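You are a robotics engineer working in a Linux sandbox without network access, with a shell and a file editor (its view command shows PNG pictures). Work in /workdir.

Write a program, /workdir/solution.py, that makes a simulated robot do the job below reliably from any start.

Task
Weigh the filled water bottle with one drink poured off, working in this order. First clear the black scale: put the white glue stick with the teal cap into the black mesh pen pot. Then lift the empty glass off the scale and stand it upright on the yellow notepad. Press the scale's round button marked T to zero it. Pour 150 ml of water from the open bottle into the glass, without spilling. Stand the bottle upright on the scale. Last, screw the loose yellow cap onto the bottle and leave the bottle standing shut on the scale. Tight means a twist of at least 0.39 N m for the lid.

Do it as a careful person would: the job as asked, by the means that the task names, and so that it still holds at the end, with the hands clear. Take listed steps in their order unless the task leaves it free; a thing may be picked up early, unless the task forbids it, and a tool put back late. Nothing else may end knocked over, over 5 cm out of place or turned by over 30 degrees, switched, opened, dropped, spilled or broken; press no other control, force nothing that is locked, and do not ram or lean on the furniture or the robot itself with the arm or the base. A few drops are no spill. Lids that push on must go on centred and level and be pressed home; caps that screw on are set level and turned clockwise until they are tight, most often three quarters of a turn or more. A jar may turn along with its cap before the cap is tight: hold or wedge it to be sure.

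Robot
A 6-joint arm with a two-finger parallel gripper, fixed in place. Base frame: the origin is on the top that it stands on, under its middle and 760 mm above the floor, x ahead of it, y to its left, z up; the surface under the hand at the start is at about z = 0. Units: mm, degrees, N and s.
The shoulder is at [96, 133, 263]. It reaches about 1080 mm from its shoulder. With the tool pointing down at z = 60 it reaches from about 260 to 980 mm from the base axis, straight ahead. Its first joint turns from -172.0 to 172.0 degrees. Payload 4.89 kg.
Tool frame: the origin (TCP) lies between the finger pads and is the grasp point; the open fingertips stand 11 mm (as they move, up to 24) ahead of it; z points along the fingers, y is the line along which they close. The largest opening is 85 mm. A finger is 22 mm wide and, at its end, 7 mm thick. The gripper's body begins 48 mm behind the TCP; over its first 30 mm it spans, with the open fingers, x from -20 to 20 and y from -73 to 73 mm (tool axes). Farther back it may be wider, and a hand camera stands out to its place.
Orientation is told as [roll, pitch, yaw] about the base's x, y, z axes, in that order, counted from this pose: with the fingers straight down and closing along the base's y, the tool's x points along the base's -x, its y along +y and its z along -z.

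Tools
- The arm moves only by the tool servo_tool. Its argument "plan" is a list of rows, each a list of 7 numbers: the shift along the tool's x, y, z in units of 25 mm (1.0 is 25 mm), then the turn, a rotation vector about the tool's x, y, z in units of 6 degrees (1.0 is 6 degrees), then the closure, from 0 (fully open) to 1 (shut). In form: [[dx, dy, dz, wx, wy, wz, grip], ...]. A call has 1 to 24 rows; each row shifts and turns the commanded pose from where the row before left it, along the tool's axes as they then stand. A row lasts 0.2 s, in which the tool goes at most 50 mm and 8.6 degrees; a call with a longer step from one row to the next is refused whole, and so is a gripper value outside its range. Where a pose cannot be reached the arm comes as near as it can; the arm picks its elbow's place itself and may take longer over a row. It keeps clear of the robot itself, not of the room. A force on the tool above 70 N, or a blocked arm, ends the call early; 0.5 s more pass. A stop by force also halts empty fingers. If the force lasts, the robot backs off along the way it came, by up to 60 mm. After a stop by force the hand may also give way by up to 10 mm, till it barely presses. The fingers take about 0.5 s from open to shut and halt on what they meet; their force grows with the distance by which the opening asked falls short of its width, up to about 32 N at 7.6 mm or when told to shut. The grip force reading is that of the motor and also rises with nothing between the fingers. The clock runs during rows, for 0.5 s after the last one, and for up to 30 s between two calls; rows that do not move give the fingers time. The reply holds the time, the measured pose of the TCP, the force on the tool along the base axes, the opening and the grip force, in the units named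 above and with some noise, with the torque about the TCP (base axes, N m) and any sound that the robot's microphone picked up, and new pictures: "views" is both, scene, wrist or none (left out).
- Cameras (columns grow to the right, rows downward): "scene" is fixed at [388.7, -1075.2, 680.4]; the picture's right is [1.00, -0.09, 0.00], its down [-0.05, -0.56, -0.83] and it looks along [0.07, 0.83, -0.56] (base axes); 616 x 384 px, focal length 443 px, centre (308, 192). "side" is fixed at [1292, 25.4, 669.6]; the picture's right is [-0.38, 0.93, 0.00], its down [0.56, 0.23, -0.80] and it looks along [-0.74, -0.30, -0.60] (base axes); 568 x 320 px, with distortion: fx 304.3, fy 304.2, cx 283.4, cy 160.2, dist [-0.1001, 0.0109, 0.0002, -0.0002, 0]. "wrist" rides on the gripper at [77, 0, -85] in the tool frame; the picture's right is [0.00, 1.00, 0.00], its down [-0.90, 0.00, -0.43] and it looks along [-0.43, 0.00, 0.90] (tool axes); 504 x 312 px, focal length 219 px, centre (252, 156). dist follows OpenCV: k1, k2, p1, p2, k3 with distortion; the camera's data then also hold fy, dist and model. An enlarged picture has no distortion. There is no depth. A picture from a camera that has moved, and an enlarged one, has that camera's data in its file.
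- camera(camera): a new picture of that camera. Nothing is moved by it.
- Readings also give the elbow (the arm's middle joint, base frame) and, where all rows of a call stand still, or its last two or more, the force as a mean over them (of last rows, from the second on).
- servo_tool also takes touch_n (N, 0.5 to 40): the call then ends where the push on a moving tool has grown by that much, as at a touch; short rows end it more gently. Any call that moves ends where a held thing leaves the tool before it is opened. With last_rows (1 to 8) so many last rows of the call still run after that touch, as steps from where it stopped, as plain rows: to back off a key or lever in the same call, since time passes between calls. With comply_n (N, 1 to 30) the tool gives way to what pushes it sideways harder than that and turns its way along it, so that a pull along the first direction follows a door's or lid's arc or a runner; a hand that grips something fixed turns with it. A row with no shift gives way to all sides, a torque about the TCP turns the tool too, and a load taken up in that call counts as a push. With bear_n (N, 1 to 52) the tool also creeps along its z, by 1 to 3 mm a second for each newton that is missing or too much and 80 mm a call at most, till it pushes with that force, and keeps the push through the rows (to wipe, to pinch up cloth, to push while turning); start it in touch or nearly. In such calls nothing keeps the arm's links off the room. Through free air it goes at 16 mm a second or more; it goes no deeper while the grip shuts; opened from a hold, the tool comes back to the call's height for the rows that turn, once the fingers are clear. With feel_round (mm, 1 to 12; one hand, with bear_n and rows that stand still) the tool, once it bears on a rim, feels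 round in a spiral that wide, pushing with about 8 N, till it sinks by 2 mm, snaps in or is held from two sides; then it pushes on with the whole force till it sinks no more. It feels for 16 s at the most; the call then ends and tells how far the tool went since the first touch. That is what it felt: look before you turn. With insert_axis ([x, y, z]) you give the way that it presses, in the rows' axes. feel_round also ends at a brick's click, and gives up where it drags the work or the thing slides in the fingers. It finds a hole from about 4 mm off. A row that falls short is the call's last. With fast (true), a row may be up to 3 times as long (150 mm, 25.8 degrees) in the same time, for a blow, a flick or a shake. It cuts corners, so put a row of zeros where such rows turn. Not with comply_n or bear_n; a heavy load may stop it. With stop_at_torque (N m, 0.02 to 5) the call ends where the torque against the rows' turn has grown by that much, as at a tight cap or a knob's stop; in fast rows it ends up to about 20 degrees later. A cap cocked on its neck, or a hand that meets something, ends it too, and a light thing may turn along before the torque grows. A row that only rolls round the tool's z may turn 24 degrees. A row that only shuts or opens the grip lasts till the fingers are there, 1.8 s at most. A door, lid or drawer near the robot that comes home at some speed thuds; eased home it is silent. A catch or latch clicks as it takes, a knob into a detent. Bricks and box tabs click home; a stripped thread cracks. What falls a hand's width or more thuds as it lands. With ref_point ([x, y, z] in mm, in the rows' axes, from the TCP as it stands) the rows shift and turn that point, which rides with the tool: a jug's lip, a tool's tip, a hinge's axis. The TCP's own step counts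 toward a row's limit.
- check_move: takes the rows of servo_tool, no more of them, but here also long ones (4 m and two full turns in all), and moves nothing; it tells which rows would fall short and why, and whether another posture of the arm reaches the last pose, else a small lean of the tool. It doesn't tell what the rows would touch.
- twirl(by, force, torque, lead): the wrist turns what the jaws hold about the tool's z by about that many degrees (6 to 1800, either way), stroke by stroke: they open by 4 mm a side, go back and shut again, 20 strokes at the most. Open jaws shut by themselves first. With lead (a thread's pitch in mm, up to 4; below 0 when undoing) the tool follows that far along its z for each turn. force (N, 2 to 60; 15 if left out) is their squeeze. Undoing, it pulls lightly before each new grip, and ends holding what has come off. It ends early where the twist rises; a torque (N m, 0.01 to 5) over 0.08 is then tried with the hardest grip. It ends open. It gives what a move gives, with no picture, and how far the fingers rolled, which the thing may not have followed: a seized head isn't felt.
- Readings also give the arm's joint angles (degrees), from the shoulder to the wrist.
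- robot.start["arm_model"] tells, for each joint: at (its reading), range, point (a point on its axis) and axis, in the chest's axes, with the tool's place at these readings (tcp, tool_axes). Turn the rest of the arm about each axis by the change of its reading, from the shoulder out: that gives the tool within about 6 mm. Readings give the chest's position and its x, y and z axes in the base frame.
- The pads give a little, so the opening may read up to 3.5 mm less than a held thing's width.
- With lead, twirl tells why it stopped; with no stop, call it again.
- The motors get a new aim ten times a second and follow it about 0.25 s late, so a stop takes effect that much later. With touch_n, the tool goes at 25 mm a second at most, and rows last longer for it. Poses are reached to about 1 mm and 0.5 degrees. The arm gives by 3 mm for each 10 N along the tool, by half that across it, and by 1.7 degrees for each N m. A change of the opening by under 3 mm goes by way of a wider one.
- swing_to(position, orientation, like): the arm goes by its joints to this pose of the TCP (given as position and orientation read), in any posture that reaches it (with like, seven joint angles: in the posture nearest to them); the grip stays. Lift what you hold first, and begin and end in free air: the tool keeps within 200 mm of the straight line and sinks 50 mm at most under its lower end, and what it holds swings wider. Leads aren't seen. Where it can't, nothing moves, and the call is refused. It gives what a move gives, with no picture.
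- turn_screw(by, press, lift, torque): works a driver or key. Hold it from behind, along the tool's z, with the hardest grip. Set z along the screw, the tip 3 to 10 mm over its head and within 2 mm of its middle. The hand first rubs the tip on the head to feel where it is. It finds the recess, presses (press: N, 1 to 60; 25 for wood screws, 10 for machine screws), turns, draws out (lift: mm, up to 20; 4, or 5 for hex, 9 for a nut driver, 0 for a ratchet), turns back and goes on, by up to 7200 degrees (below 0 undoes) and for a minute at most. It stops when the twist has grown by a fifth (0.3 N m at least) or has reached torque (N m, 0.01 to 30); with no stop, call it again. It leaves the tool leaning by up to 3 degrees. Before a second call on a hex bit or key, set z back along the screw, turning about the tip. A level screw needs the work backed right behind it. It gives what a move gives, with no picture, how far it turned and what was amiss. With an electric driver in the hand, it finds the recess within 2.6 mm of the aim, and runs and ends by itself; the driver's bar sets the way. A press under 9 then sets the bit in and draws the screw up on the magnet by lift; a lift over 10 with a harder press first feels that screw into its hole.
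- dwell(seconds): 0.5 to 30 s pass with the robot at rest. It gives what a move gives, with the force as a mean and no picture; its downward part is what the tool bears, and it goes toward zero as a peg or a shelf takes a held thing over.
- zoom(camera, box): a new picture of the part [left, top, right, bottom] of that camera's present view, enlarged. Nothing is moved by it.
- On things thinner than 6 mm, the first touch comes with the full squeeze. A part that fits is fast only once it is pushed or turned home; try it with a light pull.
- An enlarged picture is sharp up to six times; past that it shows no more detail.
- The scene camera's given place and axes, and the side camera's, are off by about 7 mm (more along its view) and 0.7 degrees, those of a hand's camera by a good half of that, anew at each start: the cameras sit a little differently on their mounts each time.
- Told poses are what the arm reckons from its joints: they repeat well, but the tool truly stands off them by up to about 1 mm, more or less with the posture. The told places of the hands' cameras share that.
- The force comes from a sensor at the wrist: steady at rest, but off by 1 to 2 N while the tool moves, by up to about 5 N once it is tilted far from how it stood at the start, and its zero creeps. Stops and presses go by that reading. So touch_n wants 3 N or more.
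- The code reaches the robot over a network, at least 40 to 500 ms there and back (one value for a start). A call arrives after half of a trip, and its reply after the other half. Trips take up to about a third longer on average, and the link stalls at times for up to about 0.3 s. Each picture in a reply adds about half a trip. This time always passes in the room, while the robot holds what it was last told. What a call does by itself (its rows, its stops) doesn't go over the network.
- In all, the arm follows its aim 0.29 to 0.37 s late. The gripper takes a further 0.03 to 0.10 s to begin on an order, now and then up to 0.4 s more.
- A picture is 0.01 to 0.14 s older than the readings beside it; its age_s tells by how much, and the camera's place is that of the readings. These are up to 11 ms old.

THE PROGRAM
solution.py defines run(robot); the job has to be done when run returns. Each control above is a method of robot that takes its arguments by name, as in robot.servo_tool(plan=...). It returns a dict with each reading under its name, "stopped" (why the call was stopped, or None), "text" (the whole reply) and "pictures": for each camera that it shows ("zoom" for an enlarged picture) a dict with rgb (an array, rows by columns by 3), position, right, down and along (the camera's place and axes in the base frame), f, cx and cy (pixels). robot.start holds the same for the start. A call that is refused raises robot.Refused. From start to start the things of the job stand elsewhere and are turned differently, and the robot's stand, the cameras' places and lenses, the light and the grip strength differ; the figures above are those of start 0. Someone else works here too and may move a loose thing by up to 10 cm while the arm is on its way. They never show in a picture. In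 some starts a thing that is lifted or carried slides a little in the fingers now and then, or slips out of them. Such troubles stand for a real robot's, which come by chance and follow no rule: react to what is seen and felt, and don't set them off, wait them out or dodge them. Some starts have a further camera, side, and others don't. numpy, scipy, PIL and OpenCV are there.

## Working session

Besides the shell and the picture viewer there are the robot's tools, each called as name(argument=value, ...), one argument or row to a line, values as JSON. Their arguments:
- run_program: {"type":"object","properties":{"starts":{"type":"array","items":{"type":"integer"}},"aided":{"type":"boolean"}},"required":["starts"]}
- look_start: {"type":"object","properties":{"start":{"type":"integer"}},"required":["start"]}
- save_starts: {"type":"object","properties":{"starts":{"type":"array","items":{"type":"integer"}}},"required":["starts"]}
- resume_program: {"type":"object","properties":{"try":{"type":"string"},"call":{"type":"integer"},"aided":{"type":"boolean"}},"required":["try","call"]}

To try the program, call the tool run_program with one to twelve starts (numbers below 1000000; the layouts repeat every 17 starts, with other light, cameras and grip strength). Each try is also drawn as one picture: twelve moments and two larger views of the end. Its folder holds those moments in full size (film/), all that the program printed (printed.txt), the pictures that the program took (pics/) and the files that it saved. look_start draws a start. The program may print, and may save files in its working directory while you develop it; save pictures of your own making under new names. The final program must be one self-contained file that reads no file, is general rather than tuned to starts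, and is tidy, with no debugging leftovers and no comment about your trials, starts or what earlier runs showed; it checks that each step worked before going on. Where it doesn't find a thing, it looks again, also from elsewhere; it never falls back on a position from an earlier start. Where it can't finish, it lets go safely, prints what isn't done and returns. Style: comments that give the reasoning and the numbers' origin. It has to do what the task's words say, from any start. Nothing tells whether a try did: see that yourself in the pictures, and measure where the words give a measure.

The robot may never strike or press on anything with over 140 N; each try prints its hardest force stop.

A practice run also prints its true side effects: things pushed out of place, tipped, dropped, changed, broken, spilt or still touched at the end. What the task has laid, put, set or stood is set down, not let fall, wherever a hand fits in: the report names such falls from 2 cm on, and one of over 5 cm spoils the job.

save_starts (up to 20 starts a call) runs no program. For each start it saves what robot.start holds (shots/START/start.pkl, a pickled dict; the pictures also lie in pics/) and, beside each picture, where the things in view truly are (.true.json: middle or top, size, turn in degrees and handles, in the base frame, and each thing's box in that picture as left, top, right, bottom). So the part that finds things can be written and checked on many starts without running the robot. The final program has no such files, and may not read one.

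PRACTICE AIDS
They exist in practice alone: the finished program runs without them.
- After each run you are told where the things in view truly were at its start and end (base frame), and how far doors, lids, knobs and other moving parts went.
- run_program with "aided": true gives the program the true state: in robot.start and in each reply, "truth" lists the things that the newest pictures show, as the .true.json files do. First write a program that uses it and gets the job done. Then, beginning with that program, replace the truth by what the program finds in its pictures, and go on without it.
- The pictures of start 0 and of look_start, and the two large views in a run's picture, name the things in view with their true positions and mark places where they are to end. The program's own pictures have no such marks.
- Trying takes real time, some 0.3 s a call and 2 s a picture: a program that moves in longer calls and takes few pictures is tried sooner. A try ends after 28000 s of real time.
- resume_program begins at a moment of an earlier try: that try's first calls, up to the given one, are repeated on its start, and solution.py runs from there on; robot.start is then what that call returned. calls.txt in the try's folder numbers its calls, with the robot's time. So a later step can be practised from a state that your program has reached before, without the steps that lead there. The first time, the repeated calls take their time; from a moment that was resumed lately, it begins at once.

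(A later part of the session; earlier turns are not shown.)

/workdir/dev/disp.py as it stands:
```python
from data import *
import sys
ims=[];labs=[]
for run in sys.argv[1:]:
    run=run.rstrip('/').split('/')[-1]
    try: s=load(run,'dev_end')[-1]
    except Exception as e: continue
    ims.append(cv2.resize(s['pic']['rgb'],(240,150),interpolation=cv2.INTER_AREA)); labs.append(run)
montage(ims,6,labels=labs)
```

run_program(
  starts=[112,0,2,15,16],
  aided=true,
)

```text
start 112: the program ran to its end; ended at 429 s after 210 calls; force stops 0; side effects: none; picture: runs/030_start112/film.png
truly, at the start (base frame, mm): glue stick middle [596.0, -241.0, 67.0], turned -121.0 degrees; empty pen pot middle [747.0, -290.0, 49.0], turned 90.0 degrees; tumbler middle [552.0, -358.0, 64.0], turned 107.0 degrees; small notepad middle [825.0, -85.0, 4.0], turned 3.0 degrees; kitchen scale tare button middle [655.0, -401.0, 19.0], slid to -0.0 (shut 0.0, open 2.0); water bottle middle [316.0, -243.0, 107.0], turned 49.0 degrees; kitchen scale pan top [600.0, -297.0, 18.0], turned 0.0 degrees; pen middle [650.0, 160.0, 5.0], turned 4.0 degrees; marker pen middle [650.0, 215.0, 9.0], turned -3.0 degrees; blank sheet middle [625.0, -35.0, 0.0], its own corners [[520.0, -183.0, 0.0], [730.0, -184.0, 0.0], [730.0, 113.0, 0.0], [520.0, 113.0, 0.0]], 100% lying open; pencil middle [640.0, 280.0, 4.0], turned 2.0 degrees
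truly, at the end (base frame, mm): glue stick middle [747.0, -289.0, 53.0], turned -110.0 degrees; empty pen pot middle [747.0, -290.0, 49.0], turned 90.0 degrees; tumbler middle [826.0, -97.0, 54.0], turned 156.0 degrees; small notepad middle [825.0, -85.0, 4.0], turned 3.0 degrees; kitchen scale tare button middle [655.0, -401.0, 19.0], slid to -0.0 (shut 0.0, open 2.0); water bottle middle [599.0, -296.0, 125.0], turned 35.0 degrees; kitchen scale pan top [600.0, -297.0, 18.0], turned 0.0 degrees; lid middle [599.0, -296.0, 228.0], turned 139.0 degrees; kitchen scale middle [600.0, -315.0, 9.0], turned 0.0 degrees; well done stamp middle [410.0, -140.0, 35.0], turned 14.0 degrees
truly, parts that move: kitchen scale tare button slides from 0 (shut) to 2 (open) mm: -0 at the start, -0 to 1.5 on the way, -0 at the end; desk lamp switch slides from 0 (shut) to 2 (open) mm: -0 at the start, -0 to -0 on the way, -0 at the end
All done.

start 0: the program ran to its end; ended at 562 s after 308 calls; force stops 0; side effects: tumbler tipped; picture: runs/030_start0/film.png
truly, at the start (base frame, mm): glue stick middle [608.0, -277.0, 67.0], turned 17.0 degrees; empty pen pot middle [916.0, -439.0, 49.0], turned -174.0 degrees; tumbler middle [679.0, -415.0, 64.0], turned -112.0 degrees; small notepad middle [880.0, -228.0, 4.0], turned 179.0 degrees; kitchen scale tare button middle [705.0, -451.0, 19.0], slid to -0.0 (shut 0.0, open 2.0); water bottle middle [192.0, -394.0, 107.0], turned 92.0 degrees; kitchen scale pan top [650.0, -347.0, 18.0], turned 0.0 degrees; purple flower stamp middle [421.0, -8.0, 26.0], turned 75.0 degrees; blue moon stamp middle [369.0, 8.0, 26.0], turned 50.0 degrees; orange sun stamp middle [317.0, -8.0, 26.0], turned 25.0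 degrees; thank you stamp middle [465.0, -120.0, 35.0], turned -27.0 degrees; stamp tray middle [370.0, 0.0, 9.0], turned 0.0 degrees; yellow star stamp middle [265.0, 8.0, 26.0], turned 0.0 degrees
truly, at the end (base frame, mm): glue stick middle [917.0, -438.0, 53.0], turned 27.0 degrees; empty pen pot middle [916.0, -439.0, 49.0], turned -174.0 degrees; tumbler middle [876.0, -363.0, 37.0], turned -86.0 degrees; small notepad middle [880.0, -228.0, 4.0], turned 179.0 degrees; kitchen scale tare button middle [705.0, -451.0, 19.0], slid to -0.0 (shut 0.0, open 2.0); water bottle middle [192.0, -394.0, 107.0], turned 92.0 degrees; kitchen scale pan top [650.0, -347.0, 18.0], turned 0.0 degrees; kitchen scale middle [650.0, -365.0, 9.0], turned 0.0 degrees
truly, parts that move: kitchen scale tare button slides from 0 (shut) to 2 (open) mm: -0 at the start, -0 to -0 on the way, -0 at the end; spray bottle trigger turns from 0 (shut) to 20 (open) degrees: -0 at the start, -0 to -0 on the way, -0 at the end
Trouble: what was held has left the fingers
Trouble: there is no clear way to handle the glass
Trouble: there is no clear way to handle the glass
Trouble: there is no clear way to handle the glass
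Trouble: there is no clear way to handle the glass
Trouble: there is no clear way to handle the glass
Trouble: there is no clear way to handle the glass
Trouble: there is no clear way to handle the glass
Trouble: there is no clear way to handle the glass
Trouble: there is no clear way to handle the glass
Not done: the glass onto the notepad; zeroing the scale; pouring 150 ml; the bottle onto the scale; screwing the cap tight

start 2: the program ran to its end; ended at 451 s after 207 calls; force stops 0; side effects: none; picture: runs/030_start2/film.png
truly, at the start (base frame, mm): glue stick middle [614.0, -277.0, 67.0], turned 170.0 degrees; empty pen pot middle [936.0, -315.0, 49.0], turned 48.0 degrees; tumbler middle [559.0, -374.0, 64.0], turned -172.0 degrees; small notepad middle [795.0, -282.0, 4.0], turned -4.0 degrees; kitchen scale tare button middle [655.0, -451.0, 19.0], slid to -0.0 (shut 0.0, open 2.0); water bottle middle [331.0, -295.0, 107.0], turned -157.0 degrees; kitchen scale pan top [600.0, -347.0, 18.0], turned 0.0 degrees; well done stamp middle [410.0, -190.0, 35.0], turned 14.0 degrees; thank you stamp middle [415.0, -120.0, 35.0], turned -27.0 degrees; kitchen scale middle [600.0, -365.0, 9.0], turned 0.0 degrees; lid of the green ink pad middle [300.0, -165.0, 10.0], turned -3.0 degrees; green ink pad middle [298.0, -165.0, 6.0], turned -3.0 degrees; blank sheet middle [625.0, -85.0, 0.0], its own corners [[520.0, -233.0, 0.0], [730.0, -234.0, 0.0], [730.0, 63.0, 0.0], [520.0, 63.0, 0.0]], 100% lying open; purple flower stamp middle [371.0, -8.0, 26.0], turned 75.0 degrees
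truly, at the end (base frame, mm): glue stick middle [937.0, -314.0, 53.0], turned -149.0 degrees; empty pen pot middle [936.0, -315.0, 49.0], turned 48.0 degrees; tumbler middle [795.0, -292.0, 54.0], turned -152.0 degrees; small notepad middle [795.0, -282.0, 4.0], turned -4.0 degrees; kitchen scale tare button middle [655.0, -451.0, 19.0], slid to -0.0 (shut 0.0, open 2.0); water bottle middle [599.0, -349.0, 125.0], turned 179.0 degrees; kitchen scale pan top [600.0, -347.0, 18.0], turned 0.0 degrees; lid middle [599.0, -349.0, 228.0], turned 133.0 degrees; kitchen scale middle [600.0, -365.0, 9.0], turned 0.0 degrees; well done stamp middle [410.0, -190.0, 35.0], turned 14.0 degrees
truly, parts that move: kitchen scale tare button slides from 0 (shut) to 2 (open) mm: -0 at the start, -0 to 1.5 on the way, -0 at the end; spray bottle trigger turns from 0 (shut) to 20 (open) degrees: -0 at the start, -0 to -0 on the way, -0 at the end; desk lamp switch slides from 0 (shut) to 2 (open) mm: -0 at the start, -0 to -0 on the way, -0 at the end
All done.

start 15: the program ran to its end; ended at 564 s after 302 calls; force stops 0; side effects: none; picture: runs/030_start15/film.png
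truly, at the start (base frame, mm): glue stick middle [601.0, -416.0, 67.0], turned 78.0 degrees; empty pen pot middle [810.0, -369.0, 49.0], turned -113.0 degrees; tumbler middle [681.0, -388.0, 64.0], turned 109.0 degrees; small notepad middle [875.0, -135.0, 4.0], turned 3.0 degrees; kitchen scale tare button middle [705.0, -451.0, 19.0], slid to -0.0 (shut 0.0, open 2.0); water bottle middle [357.0, -271.0, 107.0], turned -66.0 degrees; kitchen scale pan top [650.0, -347.0, 18.0], turned 0.0 degrees; lid middle [280.0, -340.0, 7.0], turned 0.0 degrees; well done stamp middle [460.0, -190.0, 35.0], turned 14.0 degrees; lid of the green ink pad middle [350.0, -165.0, 10.0], turned -3.0 degrees; green ink pad middle [348.0, -165.0, 6.0], turned -3.0 degrees; lid of the red ink pad middle [230.0, -160.0, 10.0], turned 4.0 degrees; red ink pad middle [228.0, -160.0, 6.0], turned 4.0 degrees; thank you stamp middle [465.0, -120.0, 35.0], turned -27.0 degrees
truly, at the end (base frame, mm): glue stick middle [809.0, -369.0, 53.0], turned 57.0 degrees; empty pen pot middle [810.0, -369.0, 49.0], turned -113.0 degrees; tumbler middle [876.0, -145.0, 54.0], turned 148.0 degrees; small notepad middle [875.0, -135.0, 4.0], turned 3.0 degrees; kitchen scale tare button middle [705.0, -451.0, 19.0], slid to -0.0 (shut 0.0, open 2.0); water bottle middle [634.0, -336.0, 125.0], turned -72.0 degrees; kitchen scale pan top [650.0, -347.0, 18.0], turned 0.0 degrees; lid middle [634.0, -336.0, 228.0], turned 128.0 degrees; kitchen scale middle [650.0, -365.0, 9.0], turned 0.0 degrees; well done stamp middle [460.0, -190.0, 35.0], turned 14.0 degrees
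truly, parts that move: kitchen scale tare button slides from 0 (shut) to 2 (open) mm: -0 at the start, -0 to 1.5 on the way, -0 at the end; spray bottle trigger turns from 0 (shut) to 20 (open) degrees: -0 at the start, -0 to -0 on the way, -0 at the end; desk lamp switch slides from 0 (shut) to 2 (open) mm: -0 at the start, -0 to -0 on the way, -0 at the end
Trouble: what was held has left the fingers
Trouble: what was held has left the fingers
All done.

start 16: the program ran to its end; ended at 408 s after 210 calls; force stops 0; side effects: none; picture: runs/030_start16/film.png
truly, at the start (base frame, mm): glue stick middle [666.0, -319.0, 67.0], turned 97.0 degrees; empty pen pot middle [773.0, -353.0, 49.0], turned 53.0 degrees; tumbler middle [593.0, -412.0, 64.0], turned -73.0 degrees; small notepad middle [825.0, -135.0, 4.0], turned 3.0 degrees; kitchen scale tare button middle [655.0, -451.0, 19.0], slid to -0.0 (shut 0.0, open 2.0); water bottle middle [450.0, -441.0, 107.0], turned -30.0 degrees; kitchen scale pan top [600.0, -347.0, 18.0], turned 0.0 degrees; blank sheet middle [625.0, -85.0, 0.0], its own corners [[520.0, -233.0, 0.0], [730.0, -234.0, 0.0], [730.0, 63.0, 0.0], [520.0, 63.0, 0.0]], 100% lying open; well done stamp middle [410.0, -190.0, 35.0], turned 14.0 degrees; thank you stamp middle [415.0, -120.0, 35.0], turned -27.0 degrees; kitchen scale middle [600.0, -365.0, 9.0], turned 0.0 degrees
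truly, at the end (base frame, mm): glue stick middle [773.0, -353.0, 53.0], turned 77.0 degrees; empty pen pot middle [773.0, -353.0, 49.0], turned 53.0 degrees; tumbler middle [827.0, -146.0, 54.0], turned -33.0 degrees; small notepad middle [825.0, -135.0, 4.0], turned 3.0 degrees; kitchen scale tare button middle [655.0, -451.0, 19.0], slid to -0.0 (shut 0.0, open 2.0); water bottle middle [601.0, -349.0, 125.0], turned -61.0 degrees; kitchen scale pan top [600.0, -347.0, 18.0], turned 0.0 degrees; lid middle [601.0, -349.0, 228.0], turned 153.0 degrees; kitchen scale middle [600.0, -365.0, 9.0], turned 0.0 degrees; well done stamp middle [410.0, -190.0, 35.0], turned 14.0 degrees
truly, parts that move: kitchen scale tare button slides from 0 (shut) to 2 (open) mm: -0 at the start, -0 to 1.4 on the way, -0 at the end; spray bottle trigger turns from 0 (shut) to 20 (open) degrees: -0 at the start, -0 to -0 on the way, -0 at the end; desk lamp switch slides from 0 (shut) to 2 (open) mm: -0 at the start, -0 to -0 on the way, -0 at the end
All done.
```

```bash
cd /workdir/dev; python3 summ.py ../runs/030* | cut -c1-220; grep -n "STEP move_glass" -A48 ../runs/030_start0/log.txt | cut -c1-200 | grep -v "look_round.views\| sv  [56] p"; python3 disp.py ../runs/024* ../runs/025* ../runs/026* ../runs/027* ../runs/030*
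```

```text
== ../runs/030_start0
    # saw scale [648.9, -371.5, 0.0] belief 1.31 err [-1.1, -6.5, 0.0] after 35 41.4 s
    # saw pad [879.1, -223.7, 0.0] belief 1.67 err [-1.0, -6.2, 0.0] after 35 41.4 s
    # saw pot [917.1, -444.1, 0.0] belief 1.46 err [1.1, -5.1, 0.0] after 35 41.4 s
   69 121.7 sv  13 p 848,-259.9,154.6 o 0.2,0.4,-23.9 F 0.1,0.6,-0.1 M -0.1,0,-0.01 w 0.0 25.7 | stopped in row 12: the held thing left the tool; the commanded pose is now the measured one
   # TROUBLE Dropped what was held has left the fingers
   # weak glass 11 [879.7, -364.1, 0.0] 0.94
    # saw glass [186.5, -395.3, 0.0] belief 1.15 err [-689.5, -32.3, 14.0] after 95 155.6 
   # TROUBLE Trouble there is no clear way to handle the glass
    # saw glass [186.5, -395.6, 0.0] belief 1.14 err [-689.5, -32.6, 14.0] after 121 218.1
   # TROUBLE Trouble there is no clear way to handle the glass
    # saw glass [186.7, -395.5, 0.0] belief 1.15 err [-689.3, -32.5, 14.0] after 147 266.5
   # TROUBLE Trouble there is no clear way to handle the glass
    # saw glass [186.5, -395.2, 0.0] belief 1.15 err [-689.5, -32.2, 14.0] after 173 314.7
   # TROUBLE Trouble there is no clear way to handle the glass
    # saw glass [187.0, -395.6, 0.0] belief 1.13 err [-689.0, -32.6, 14.0] after 199 364.2
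   # TROUBLE Trouble there is no clear way to handle the glass
    # saw glass [186.4, -395.2, 0.0] belief 1.14 err [-689.6, -32.2, 14.0] after 225 409.4
   # TROUBLE Trouble there is no clear way to handle the glass
    # saw glass [186.6, -395.2, 0.0] belief 1.15 err [-689.4, -32.2, 14.0] after 251 454.1
   # TROUBLE Trouble there is no clear way to handle the glass
    # saw glass [186.6, -395.7, 0.0] belief 1.14 err [-689.4, -32.7, 14.0] after 277 499.4
   # TROUBLE Trouble there is no clear way to handle the glass
    # saw glass [186.7, -395.2, 0.0] belief 1.15 err [-689.3, -32.2, 14.0] after 303 546.3
   # TROUBLE Trouble there is no clear way to handle the glass
   touch 0.59 | hand | belief sca 1.31 pad 1.67 pot 1.46 bot 1.84 gla 1.13 sti 1.78 cap 2.28
   twist | dw | 306 561.4 
== ../runs/030_start112
   201 413.8 sv  8 p 596.8,-295,259.4 o 1.4,0.4,37.2 F 0.4,0.6,0.2 M -0.06,0.06,0.02 w 15.2 0.0 | stopped in row 8: the held thing left the tool; the commanded pose is now the measured one
   touch 0.0 0.5 1.6 -1.0 -0.6 0.23 | hand 96.5/69.0 97.0/68.5 96.5/69.0 97.5/68.0 | belief sca 1.18 pad 1.29 pot 1.77 bot 1.39 gla 1.59 sti 1.66 cap 1.64
   twist 0.19 0.4 0.45 0.5 | dw -2.89 -2.16 -2.02 -2.03 | 208 428.5 
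== ../runs/030_start15
    moved water bottle [642.0, -342.0, 127.0] -> [636.0, -335.0, 125.0] tilt 2 yaw -25.0 | after 147 298.4 sv  1 p 648.6,-347.3,154.6 o 0,56.2,140 
   165 330.2 sv  8 p 279.9,-339.9,65.2 o -0.1,0.1,19.9 F -0.5,0.3,-0.5 M -0.01,-0.07,0 w 28.8 0.2 | stopped in row 8: the held thing left the tool; the commanded pose is now the measured one
   # TROUBLE Dropped what was held has left the fingers
   204 391.7 sv  8 p 279.6,-340.1,64.2 o 0,0.3,20 F -0.4,0.2,-0.4 M -0.01,-0.05,0.01 w 28.5 0.2 | stopped in row 8: the held thing left the tool; the commanded pose is now the measured one
   # TROUBLE Dropped what was held has left the fingers
   271 513.7 sv  8 p 627.4,-334.7,259 o 0.8,-0.2,59.6 F -0.5,0.4,2.1 M -0.01,-0.04,-0.02 w 15.2 0.0 | stopped in row 8: the held thing left the tool; the commanded pose is now the measured one
   293 548.9 sv  8 p 630.8,-330.9,258.9 o -0.3,1.1,-48.4 F 0.5,0.8,1.5 M -0.02,-0.03,0.03 w 15.5 0.1 | stopped in row 8: the held thing left the tool; the commanded pose is now the measured one
    slid water bottle [-11.5   0.1   2.9] -> [-17.1  -0.6   4.3] tilt 3
    slid water bottle [-17.4  -0.3   5.5] -> [-21.9  -0.6   5.4] tilt 0
    slid water bottle [-21.9  -0.6   5.4] -> [-27.9   0.    8. ] tilt 2
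   touch 0.3 0.9 -0.1 7.1 -0.2 -0.37 -0.07 | hand 95.5/69.0 104.5/57.5 90.0/65.0 84.0/56.5 | belief sca 1.40 pad 1.46 pot 1.70 bot 1.23 gla 1.48 sti 1.59 cap 1.75
   twist 0.27 0.43 0.5 | dw -3 -2.68 -2.18 | 300 563.7 
== ../runs/030_start16
   201 393.6 sv  8 p 596.7,-346.6,258.3 o 1.2,0.5,27.5 F -0.2,0.3,0.3 M -0.02,-0.02,0 w 16.0 0.0 | stopped in row 8: the held thing left the tool; the commanded pose is now the measured one
   touch 0.4 0.8 0.8 -0.6 -0.9 -0.87 | hand 94.5/71.5 95.0/71.0 95.0/71.0 95.5/70.5 | belief sca 1.29 pad 1.54 pot 1.74 bot 1.41 gla 1.59 sti 1.81 cap 1.77
   twist 0.22 0.4 0.42 0.44 0.43 | dw -5.51 -5.36 -5.38 -5.13 | 208 407.7 
== ../runs/030_start2
    # saw pad [789.9, -290.7, 0.0] belief 1.69 err [-4.4, 1.8, 0.0] after 35 54.0 s
   198 434.0 sv  8 p 597,-346.8,259.9 o 1.3,0.6,33 F 0.7,-0.2,0.8 M -0.04,0.05,0.02 w 15.1 0.4 | stopped in row 8: the held thing left the tool; the commanded pose is now the measured one
   touch 4.59 -0.2 2.0 1.2 2.9 0.03 | hand 95.0/71.0 98.0/68.5 95.0/68.5 95.5/68.0 | belief sca 1.28 pad 1.43 pot 1.65 bot 1.25 gla 1.49 sti 1.44 cap 1.62
   twist 0.26 0.35 0.48 0.48 | dw -5.81 -5.73 -5.16 | 205 449.8 
78:# STEP move_glass cpu 43.97 MB 317
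79-# plan glass (0, 14.0, 0, 0.0, False, False, 0) [-40, -20] None
80-58 105.8 sv  1 p 913.8,-438.5,172.5 o 0.4,-15.3,-29.9 F 0.49,-0.78,0.37 M 0.11,0.09,0 w 85.1 0.1
81-59 108.2 sv  9 p 678,-414.7,181.9 o -0.2,-0.1,-39.9 F 0,-0.3,0 M 0.03,-0.01,-0.02 w 85.1 0.1
82-60 picture camera move_glass.take.grasp.arrive.check
83-61 picture zoom move_glass.take.grasp.arrive.check.enlarged
84-# saw glass [678.1, -414.8, 18.0] belief 2.35 err [-0.9, 0.2, 0.0]
86-63 picture camera move_glass.take.grasp.check
87-64 picture zoom move_glass.take.grasp.check.enlarged
88-# saw glass [678.3, -414.3, 18.0] belief 2.27 err [-0.7, 0.7, 0.0]
89-65 112.3 sv  4 p 678.4,-414.4,127.9 o 0.2,0.3,-40.3 F -0.1,0,0.2 M -0.01,0,-0.01 w 85.1 0.0
90-66 115.0 sv touch_n=5 10 p 679,-415.1,96.2 o -0.2,0,-39.9 F 0.1,0,-0.1 M -0.01,0.03,0.01 w 85.1 0.1
91-67 116.8 sv  1 p 679.2,-415,96.7 o -0.2,-0.2,-39.9 F 0.21,-0.04,1.92 M -0.03,0.01,-0.02 w 78.8 31.3
92-68 118.9 sv  7 p 677.4,-413.7,125.3 o 0.2,0.1,-39.9 F 0,-0.4,-3.2 M 0.06,0,0 w 78.8 31.5
93-69 121.7 sv  13 p 848,-259.9,154.6 o 0.2,0.4,-23.9 F 0.1,0.6,-0.1 M -0.1,0,-0.01 w 0.0 25.7 | stopped in row 12: the held thing left the tool; the commanded pose is now the measured one
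94-# TROUBLE Dropped what was held has left the fingers
95-70 123.1 sv  1 p 847.6,-261.2,154.7 o 0.1,0.4,-24 F -0.04,0.13,-0.14 M -0.05,-0.01,-0.02 w 84.7 0.0
96-71 126.0 sv  11 p 847.6,-262,244.2 o 0.1,0.4,-24 F 0.2,0,-0.5 M -0.01,0.03,-0.01 w 84.7 0.1
97-72 picture camera 
98-73 127.0 sv  1 p 847.7,-262,244.1 o 0.1,0.4,-24 F 0.11,0.09,-0.13 M -0.05,-0.01,-0.01 w 84.7 0.0
99-74 131.7 sv  20 p 739.8,-343.7,424.6 o 0.1,-0.1,90 F -0.1,0,-0.1 M -0.01,-0.02,-0.01 w 84.7 0.0
113-88 146.1 sv  15 p 342.1,-314.1,424.7 o -0.1,0.3,0 F -0.1,-0.4,-0.2 M 0.02,-0.02,-0.02 w 84.7 0.0
114-89 149.7 sv  15 p 390,-277.3,425.8 o 0,-0.2,-90 F -0.2,-0.4,-0.1 M 0.03,-0.02,-0.03 w 84.7 0.0
122-# saw scale [648.9, -365.7, 0.0] belief 1.69 err [-1.1, -0.7, 0.0]
123-# saw pad [879.6, -218.5, 0.0] belief 2.14 err [-0.6, -1.0, 0.0]
124-# saw pot [916.4, -440.5, 0.0] belief 1.5 err [0.4, -1.5, 0.0]
125-# saw bottle [191.3, -394.9, 0.0] belief 1.9 err [-0.7, -0.9, 0.0]
126-# weak glass 11 [879.7, -364.1, 0.0] 0.94
```

View /workdir/runs/030_start0/film.png

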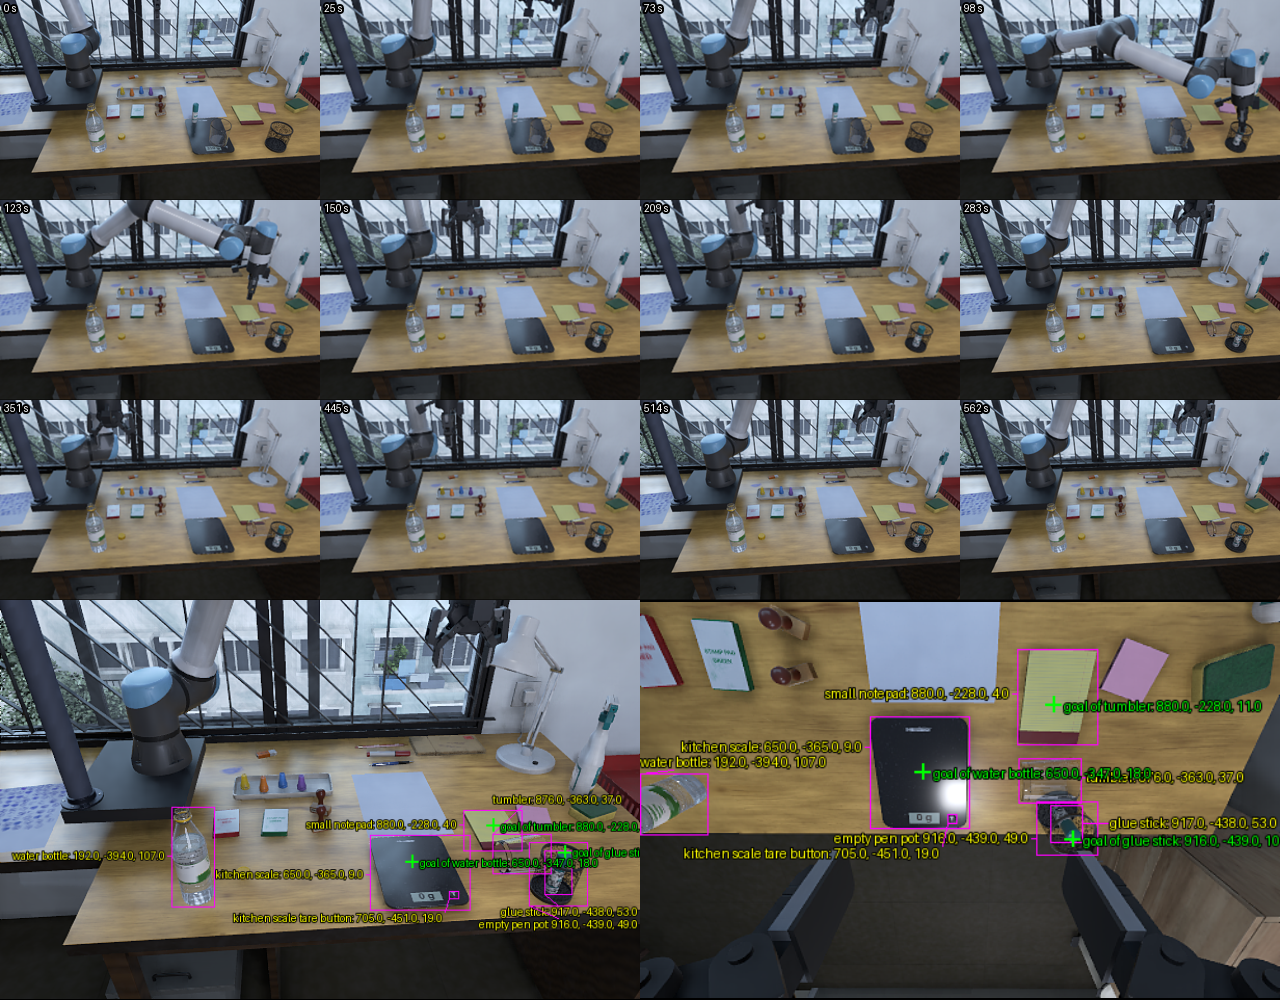

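View /workdir/v/m.png

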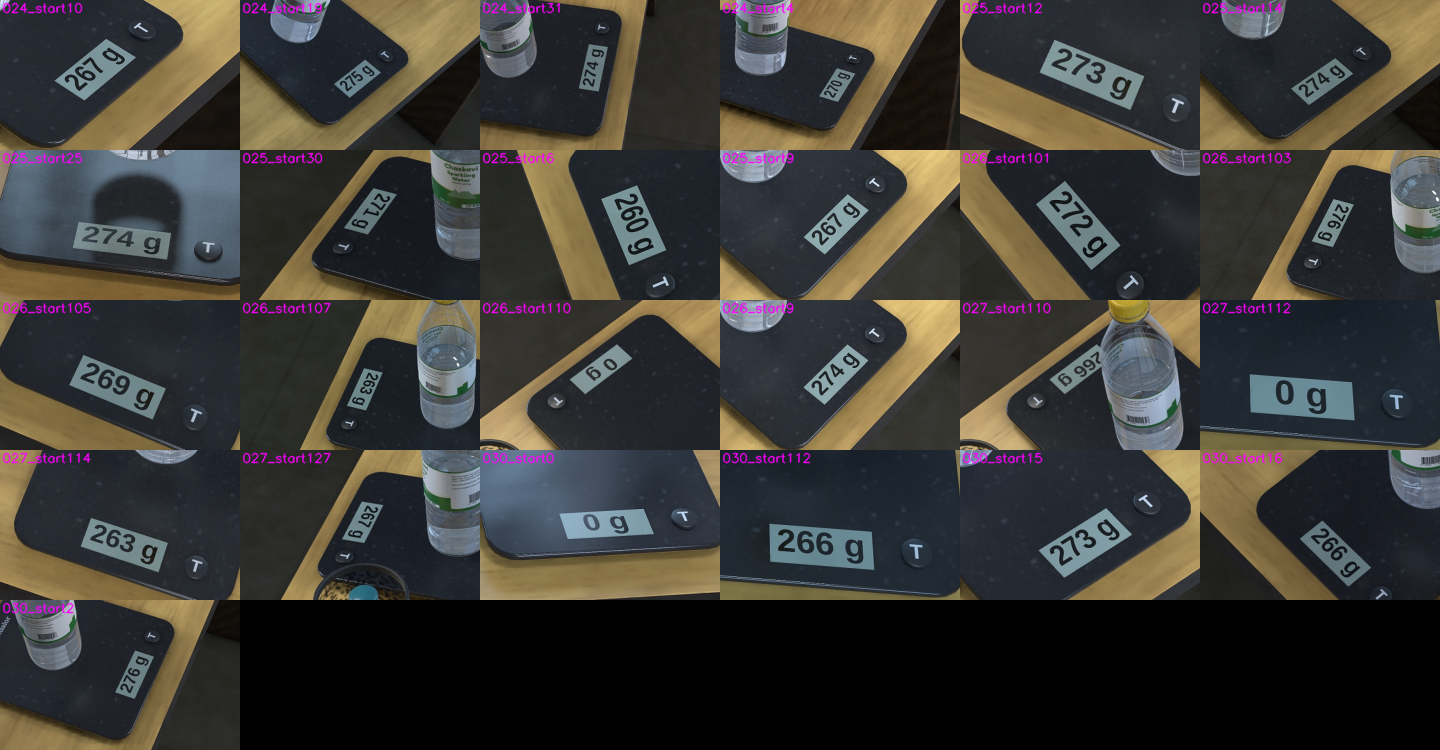

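```bash
cd /workdir/dev; cat src/46_eye.py
```

```text
# --------------------------------------------------------------------------
# Looking
# --------------------------------------------------------------------------

class Lost(Trouble):
    """A thing is not to be seen where it was, nor near there."""


Sighting = namedtuple("Sighting", "foot turn tilt belief")


def row_of_views(first, last, count, azimuth, lean=0):
    """Tool poses side by side, given by the camera's (x, y), with the hand above all things."""
    axes = tool_axes(azimuth, lean)
    return [(at_height(place, 510) - axes @ [77, 0, -85], axes)
            for place in np.linspace(first, last, count)]


# The desk's free strip lies to the robot's right. It is seen from both sides, since a tall thing
# hides a small one. Two more rows look outward, for tall things such as a lamp.
OUTWARD_ROWS = [row_of_views((525, -164), (565, -276), 3, 20, 50),
                row_of_views((602, -351), (700, -420), 3, 55, 50)]
DESK_ROWS = [row_of_views((740, -420), (290, -420), 7, 90),
             row_of_views((390, -200), (720, -170), 4, -90)]
OTHER_ROWS = [row_of_views((670, -150), (600, -430), 3, 0),
              row_of_views((160, -500), (440, -120), 4, -20)]
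DESK = ((50, 1150), (-560, 200))  # the part of it that the arm could reach, as x and y ranges
LANDMARKS = ("scale", "pad", "pot")  # large and plain enough to be found with a tilted camera
NUDGE = 115.0  # things may be moved by up to 100 mm while the arm is on its way


class Eye:
    """Takes pictures and keeps the room up to date from them."""

    def __init__(self, arm, room):
        self.arm, self.room, self.wood = arm, room, None
        told, (position, axes) = arm.reading["pictures"]["wrist"], arm.pose
        camera = np.transpose([told["right"], told["down"], told["along"]])
        self.mount = (axes.T @ (told["position"] - position),
                      Rotation.from_matrix(axes.T @ camera).as_matrix())

    # ---- pictures ----

    def shoot(self, box=None):
        if box is None:
            self.arm.call("camera", camera="wrist")
        else:
            self.arm.call("zoom", camera="wrist", box=box)
        return View(self.arm.reading["pictures"]["wrist" if box is None else "zoom"], self.arm.pose)

    def prepared(self, view, load=()):
        view.wood = self.wood
        view.mount(self.mount)
        view.hide(finger_parts(self.arm.width))
        if len(load):
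            view.hide([np.vstack([ball[:3] + 0.8 * ball[3] * CUBE for ball in load])])
        return view

    def enlarged(self, view, point, half, load=()):
        """Views for a close look: the given one, and if it gains anything an enlargement."""
        size = np.array(view.free.shape[::-1])
        reach = size / size[1] * max(half * view.f / np.linalg.norm(point - view.position), 30)
        if reach[1] > 0.4 * size[1]:
            return [view]
        middle = np.clip(view.project(point), reach + 1, size - reach - 1)
        return [view, self.prepared(self.shoot([*map(float, middle - reach),
                                                *map(float, middle + reach)]), load)]

    # ---- the camera's true seat ----

    def calibrate(self, views):
        """Find the wood's colour, and the camera's place from where it sees the open fingers.

        The told place is off by several mm, but the glass leaves the fingers 3 mm a side.
        In the mean of several views the fingers stay sharp and the room melts away.
        """
        colours = np.vstack([view.colours[:150:2, ::2].reshape(-1, 3) for view in views])
        self.wood = np.median(colours[colours[:, 1] > np.percentile(colours[:, 1], 90) - 0.2], 0)
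        mean = View({"rgb": np.mean([view.rgb for view in views], axis=0), "f": views[0].f,
                     "cx": views[0].middle[0] + 0.5, "cy": views[0].middle[1] + 0.5},
                    (np.zeros(3), np.eye(3)))
        mean.mount(self.mount)

        def poses(points):  # a shift in the camera's axes, and a roll about its line of sight
            roll = np.outer(points[:, 3], mean.axes[:, 2])
            return points[:, :3] @ mean.axes.T, Rotation.from_rotvec(roll, degrees=True).as_matrix()

        point, belief = FINGERS.best_pose([mean], poses, ((-14, 14), (-14, 14), (-20, 20), (0, 0)),
                                          (1.5, 1.5, 2, 0.8))
        if belief >= 1:
            (shift,), (spin,) = poses(point[None])
            self.mount = spin.T @ (self.mount[0] - shift), spin.T @ self.mount[1]

    def level(self, one_side, other_side):
        """Take out the camera's tilt, which shifts things opposite ways in opposite views."""
        for _ in range(3):
            pairs = [[self.find(name, views, self.room.feet[name], 9)
                      for views in (one_side, other_side)]
                     for name in LANDMARKS if name in self.room.feet]
            misses = [a.foot - b.foot for a, b in pairs if min(a.belief, b.belief) > 0.8]
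            if not misses:
                return
            view = one_side[0]
            right, down, _ = view.axes.T @ np.median(misses, axis=0) / 2 / view.tool[0][2]
            # Turning about the TCP leaves the fingers where they were seen.
            spin = Rotation.from_rotvec(self.mount[1] @ [down, -right, 0]).as_matrix()
            self.mount = spin @ self.mount[0], spin @ self.mount[1]
            for view in one_side + other_side:
                view.mount(self.mount)

    # ---- finding things ----

    def find_tilted(self, name, tilt, views, ranges):
        """The best Sighting of a thing with a given tilt, within x and y ranges."""
        def poses(points):
            feet = np.c_[points[:, :2], self.room.ground(name, points[:, :2], tilt)]
            axes = Rotation.from_euler("z", points[:, 2], degrees=True).as_matrix()
            if tilt == 90:
                radius, length = SIZES[name]
                axes = axes @ turn([0, 1, 0], 90)
                feet += radius * UP - length / 2 * axes[:, :, 2]
            return feet, axes

        shape = FALLEN[name][tilt] if tilt else SHAPES[name]
        if tilt == 90 or shape.turns:
            # From close by a thing's ends may look alike, so a known bearing is only refined.
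            known = self.room.turns.get(name)
            bearings = (0, shape.turns or 360) if known is None else (known - 70, known + 70)
            steps = (5, 5, 15) if tilt else (6 * shape.grain, 6 * shape.grain, 10)
        else:
            bearings, steps = (0, 0), (3, 3, 0)
        point, belief = shape.best_pose(views, poses, (*ranges, bearings), steps)
        foot = at_height(point, self.room.ground(name, point[None, :2], tilt)[0])
        return Sighting(foot, point[2] if steps[2] else None, tilt, belief)

    def find(self, name, views, around=None, reach=NUDGE):
        """The best Sighting of a thing near a place, or anywhere on the desk."""
        ranges = DESK if around is None else [(c - reach, c + reach) for c in around[:2]]
        tilts = [0, *FALLEN.get(name, ())] if name in self.room.upset else [0]
        return max((self.find_tilted(name, tilt, views, ranges) for tilt in tilts),
                   key=lambda seen: seen.belief)

    def note(self, name, seen):
        room = self.room
        room.feet[name], room.turns[name], room.tilts[name] = seen.foot, seen.turn, seen.tilt

    def find_all(self, views, names):
        """Look for each thing where it is expected, then everywhere; returns those not found."""
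        missing = []
        for name in names:
            expected = self.room.feet.get(name)
            if expected is None and name in ("stick", "glass"):
                expected = self.room.feet.get("scale")
            seen = self.find(name, views, expected, 150)
            if seen.belief < 1 and expected is not None:
                seen = self.find(name, views)
            if seen.belief < 1:
                missing.append(name)
            else:
                self.note(name, seen)
        return missing

    def check(self, name, load=()):
        """Look closely at one thing from where the hand is, and note it; returns the views."""
        wide, before = self.prepared(self.shoot(), load), self.room.feet[name]
        height, half = SHAPES[name].focus
        # A faint thing may lose to a look-alike in the wide picture, so its old place is tried too.
        for reach in (NUDGE, 9):
            guess = self.find(name, [wide], before, reach)
            middle = guess.foot + (middle_height(name, guess.tilt) if guess.tilt else height) * UP
            views = self.enlarged(wide, middle, half, load)
            seen = self.find(name, views, guess.foot, 6)
            if seen.belief >= 1:
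                self.note(name, seen)
                return views
        raise Lost(f"the {name} is not where it was")

    def stick_in_pot(self, views):
        """Whether most views show teal at one point inside the pot, however the stick leans."""
        inside = self.room.feet["pot"] + [[
            point for height in range(15, 90, 10) for radius in (0, 12, 20, 27)
            for point in circle(height, radius, range(0, 360, 20))]]
        teal, seen = sum(sample(view.likeness("teal"), view.project(inside)) for view in views)[0].T
        return np.sort(teal / (seen + 0.25))[-3] > 0.4

    def water_in_glass(self, load):
        """Millilitres in the glass, from how far the water lies under the rim."""
        close, foot = self.check("glass", load)[-1:], self.room.feet["glass"]

        def upright(shifts):
            return foot + shifts, np.tile(np.eye(3), (len(shifts), 1, 1))

        (x, y, _), _ = RIM.best_pose(close, upright, ((-2, 2), (-2, 2), (0, 0)), (1, 1, 0))
        # Lower than 30 mm the glass's floor shows, which would pass for water.
        level, belief = WATER.best_pose(close, lambda levels: upright((x, y, 0) + levels * UP),
                                        [(30, GLASS_HEIGHT - 15)], [1])
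        if belief < 1:
            raise Lost("no water is to be seen in the glass")
        return (level[0] - GLASS_FLOOR) * GLASS_BORE

    def bottle_in_hand(self, hold):
        """The hold as it is now: the bottle may have slid down or swung between the pads.

        Its yellow collar is right before the camera, so the band's width tells its distance.
        Glare may wash out one end, so the wider half counts; the fingers keep it centred.
        """
        view = self.prepared(self.shoot())
        tcp, axes = view.tool
        yellow = cv2.erode(np.uint8(view.likeness("yellow")[..., 0] > 0.5), np.ones((5, 1)))
        yellow = cv2.morphologyEx(yellow, cv2.MORPH_CLOSE, np.ones((1, 41)))  # bridges glints
        left, top, width, height, _ = cv2.connectedComponentsWithStats(yellow)[2][1:].T
        # The band's lower edge, from the mouth; its grazed ends do not look yellow.
        edge = np.array(circle(COLLAR_HEIGHT - 2 - BOTTLE_HEIGHT, 14.9, range(0, 360, 10)))
        depths = np.arange(50, 105, 0.5)
        best = (6.0, hold)  # pixels by which the band's end and lower edge may miss
        for lean in hold.lean + np.arange(-20, 20, 0.5):
            places = view.project(tcp + (edge + depths[:, None, None] * UP)
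                                  @ tool_axes(0, lean, True) @ axes.T)
            first, (last, lowest) = places[..., :1].min(axis=1), places.max(axis=1).T[..., None]
            misses = np.hypot(np.maximum(first - left + 0.5, left + width - 0.5 - last),
                              top + height + 1.5 - lowest)
            misses = np.where(width > 0.6 * (last - first), misses, 99).min(axis=1, initial=99)
            if misses.min() < best[0]:
                best = misses.min(), hold._replace(depth=depths[misses.argmin()], lean=lean)
        return best[1]
```

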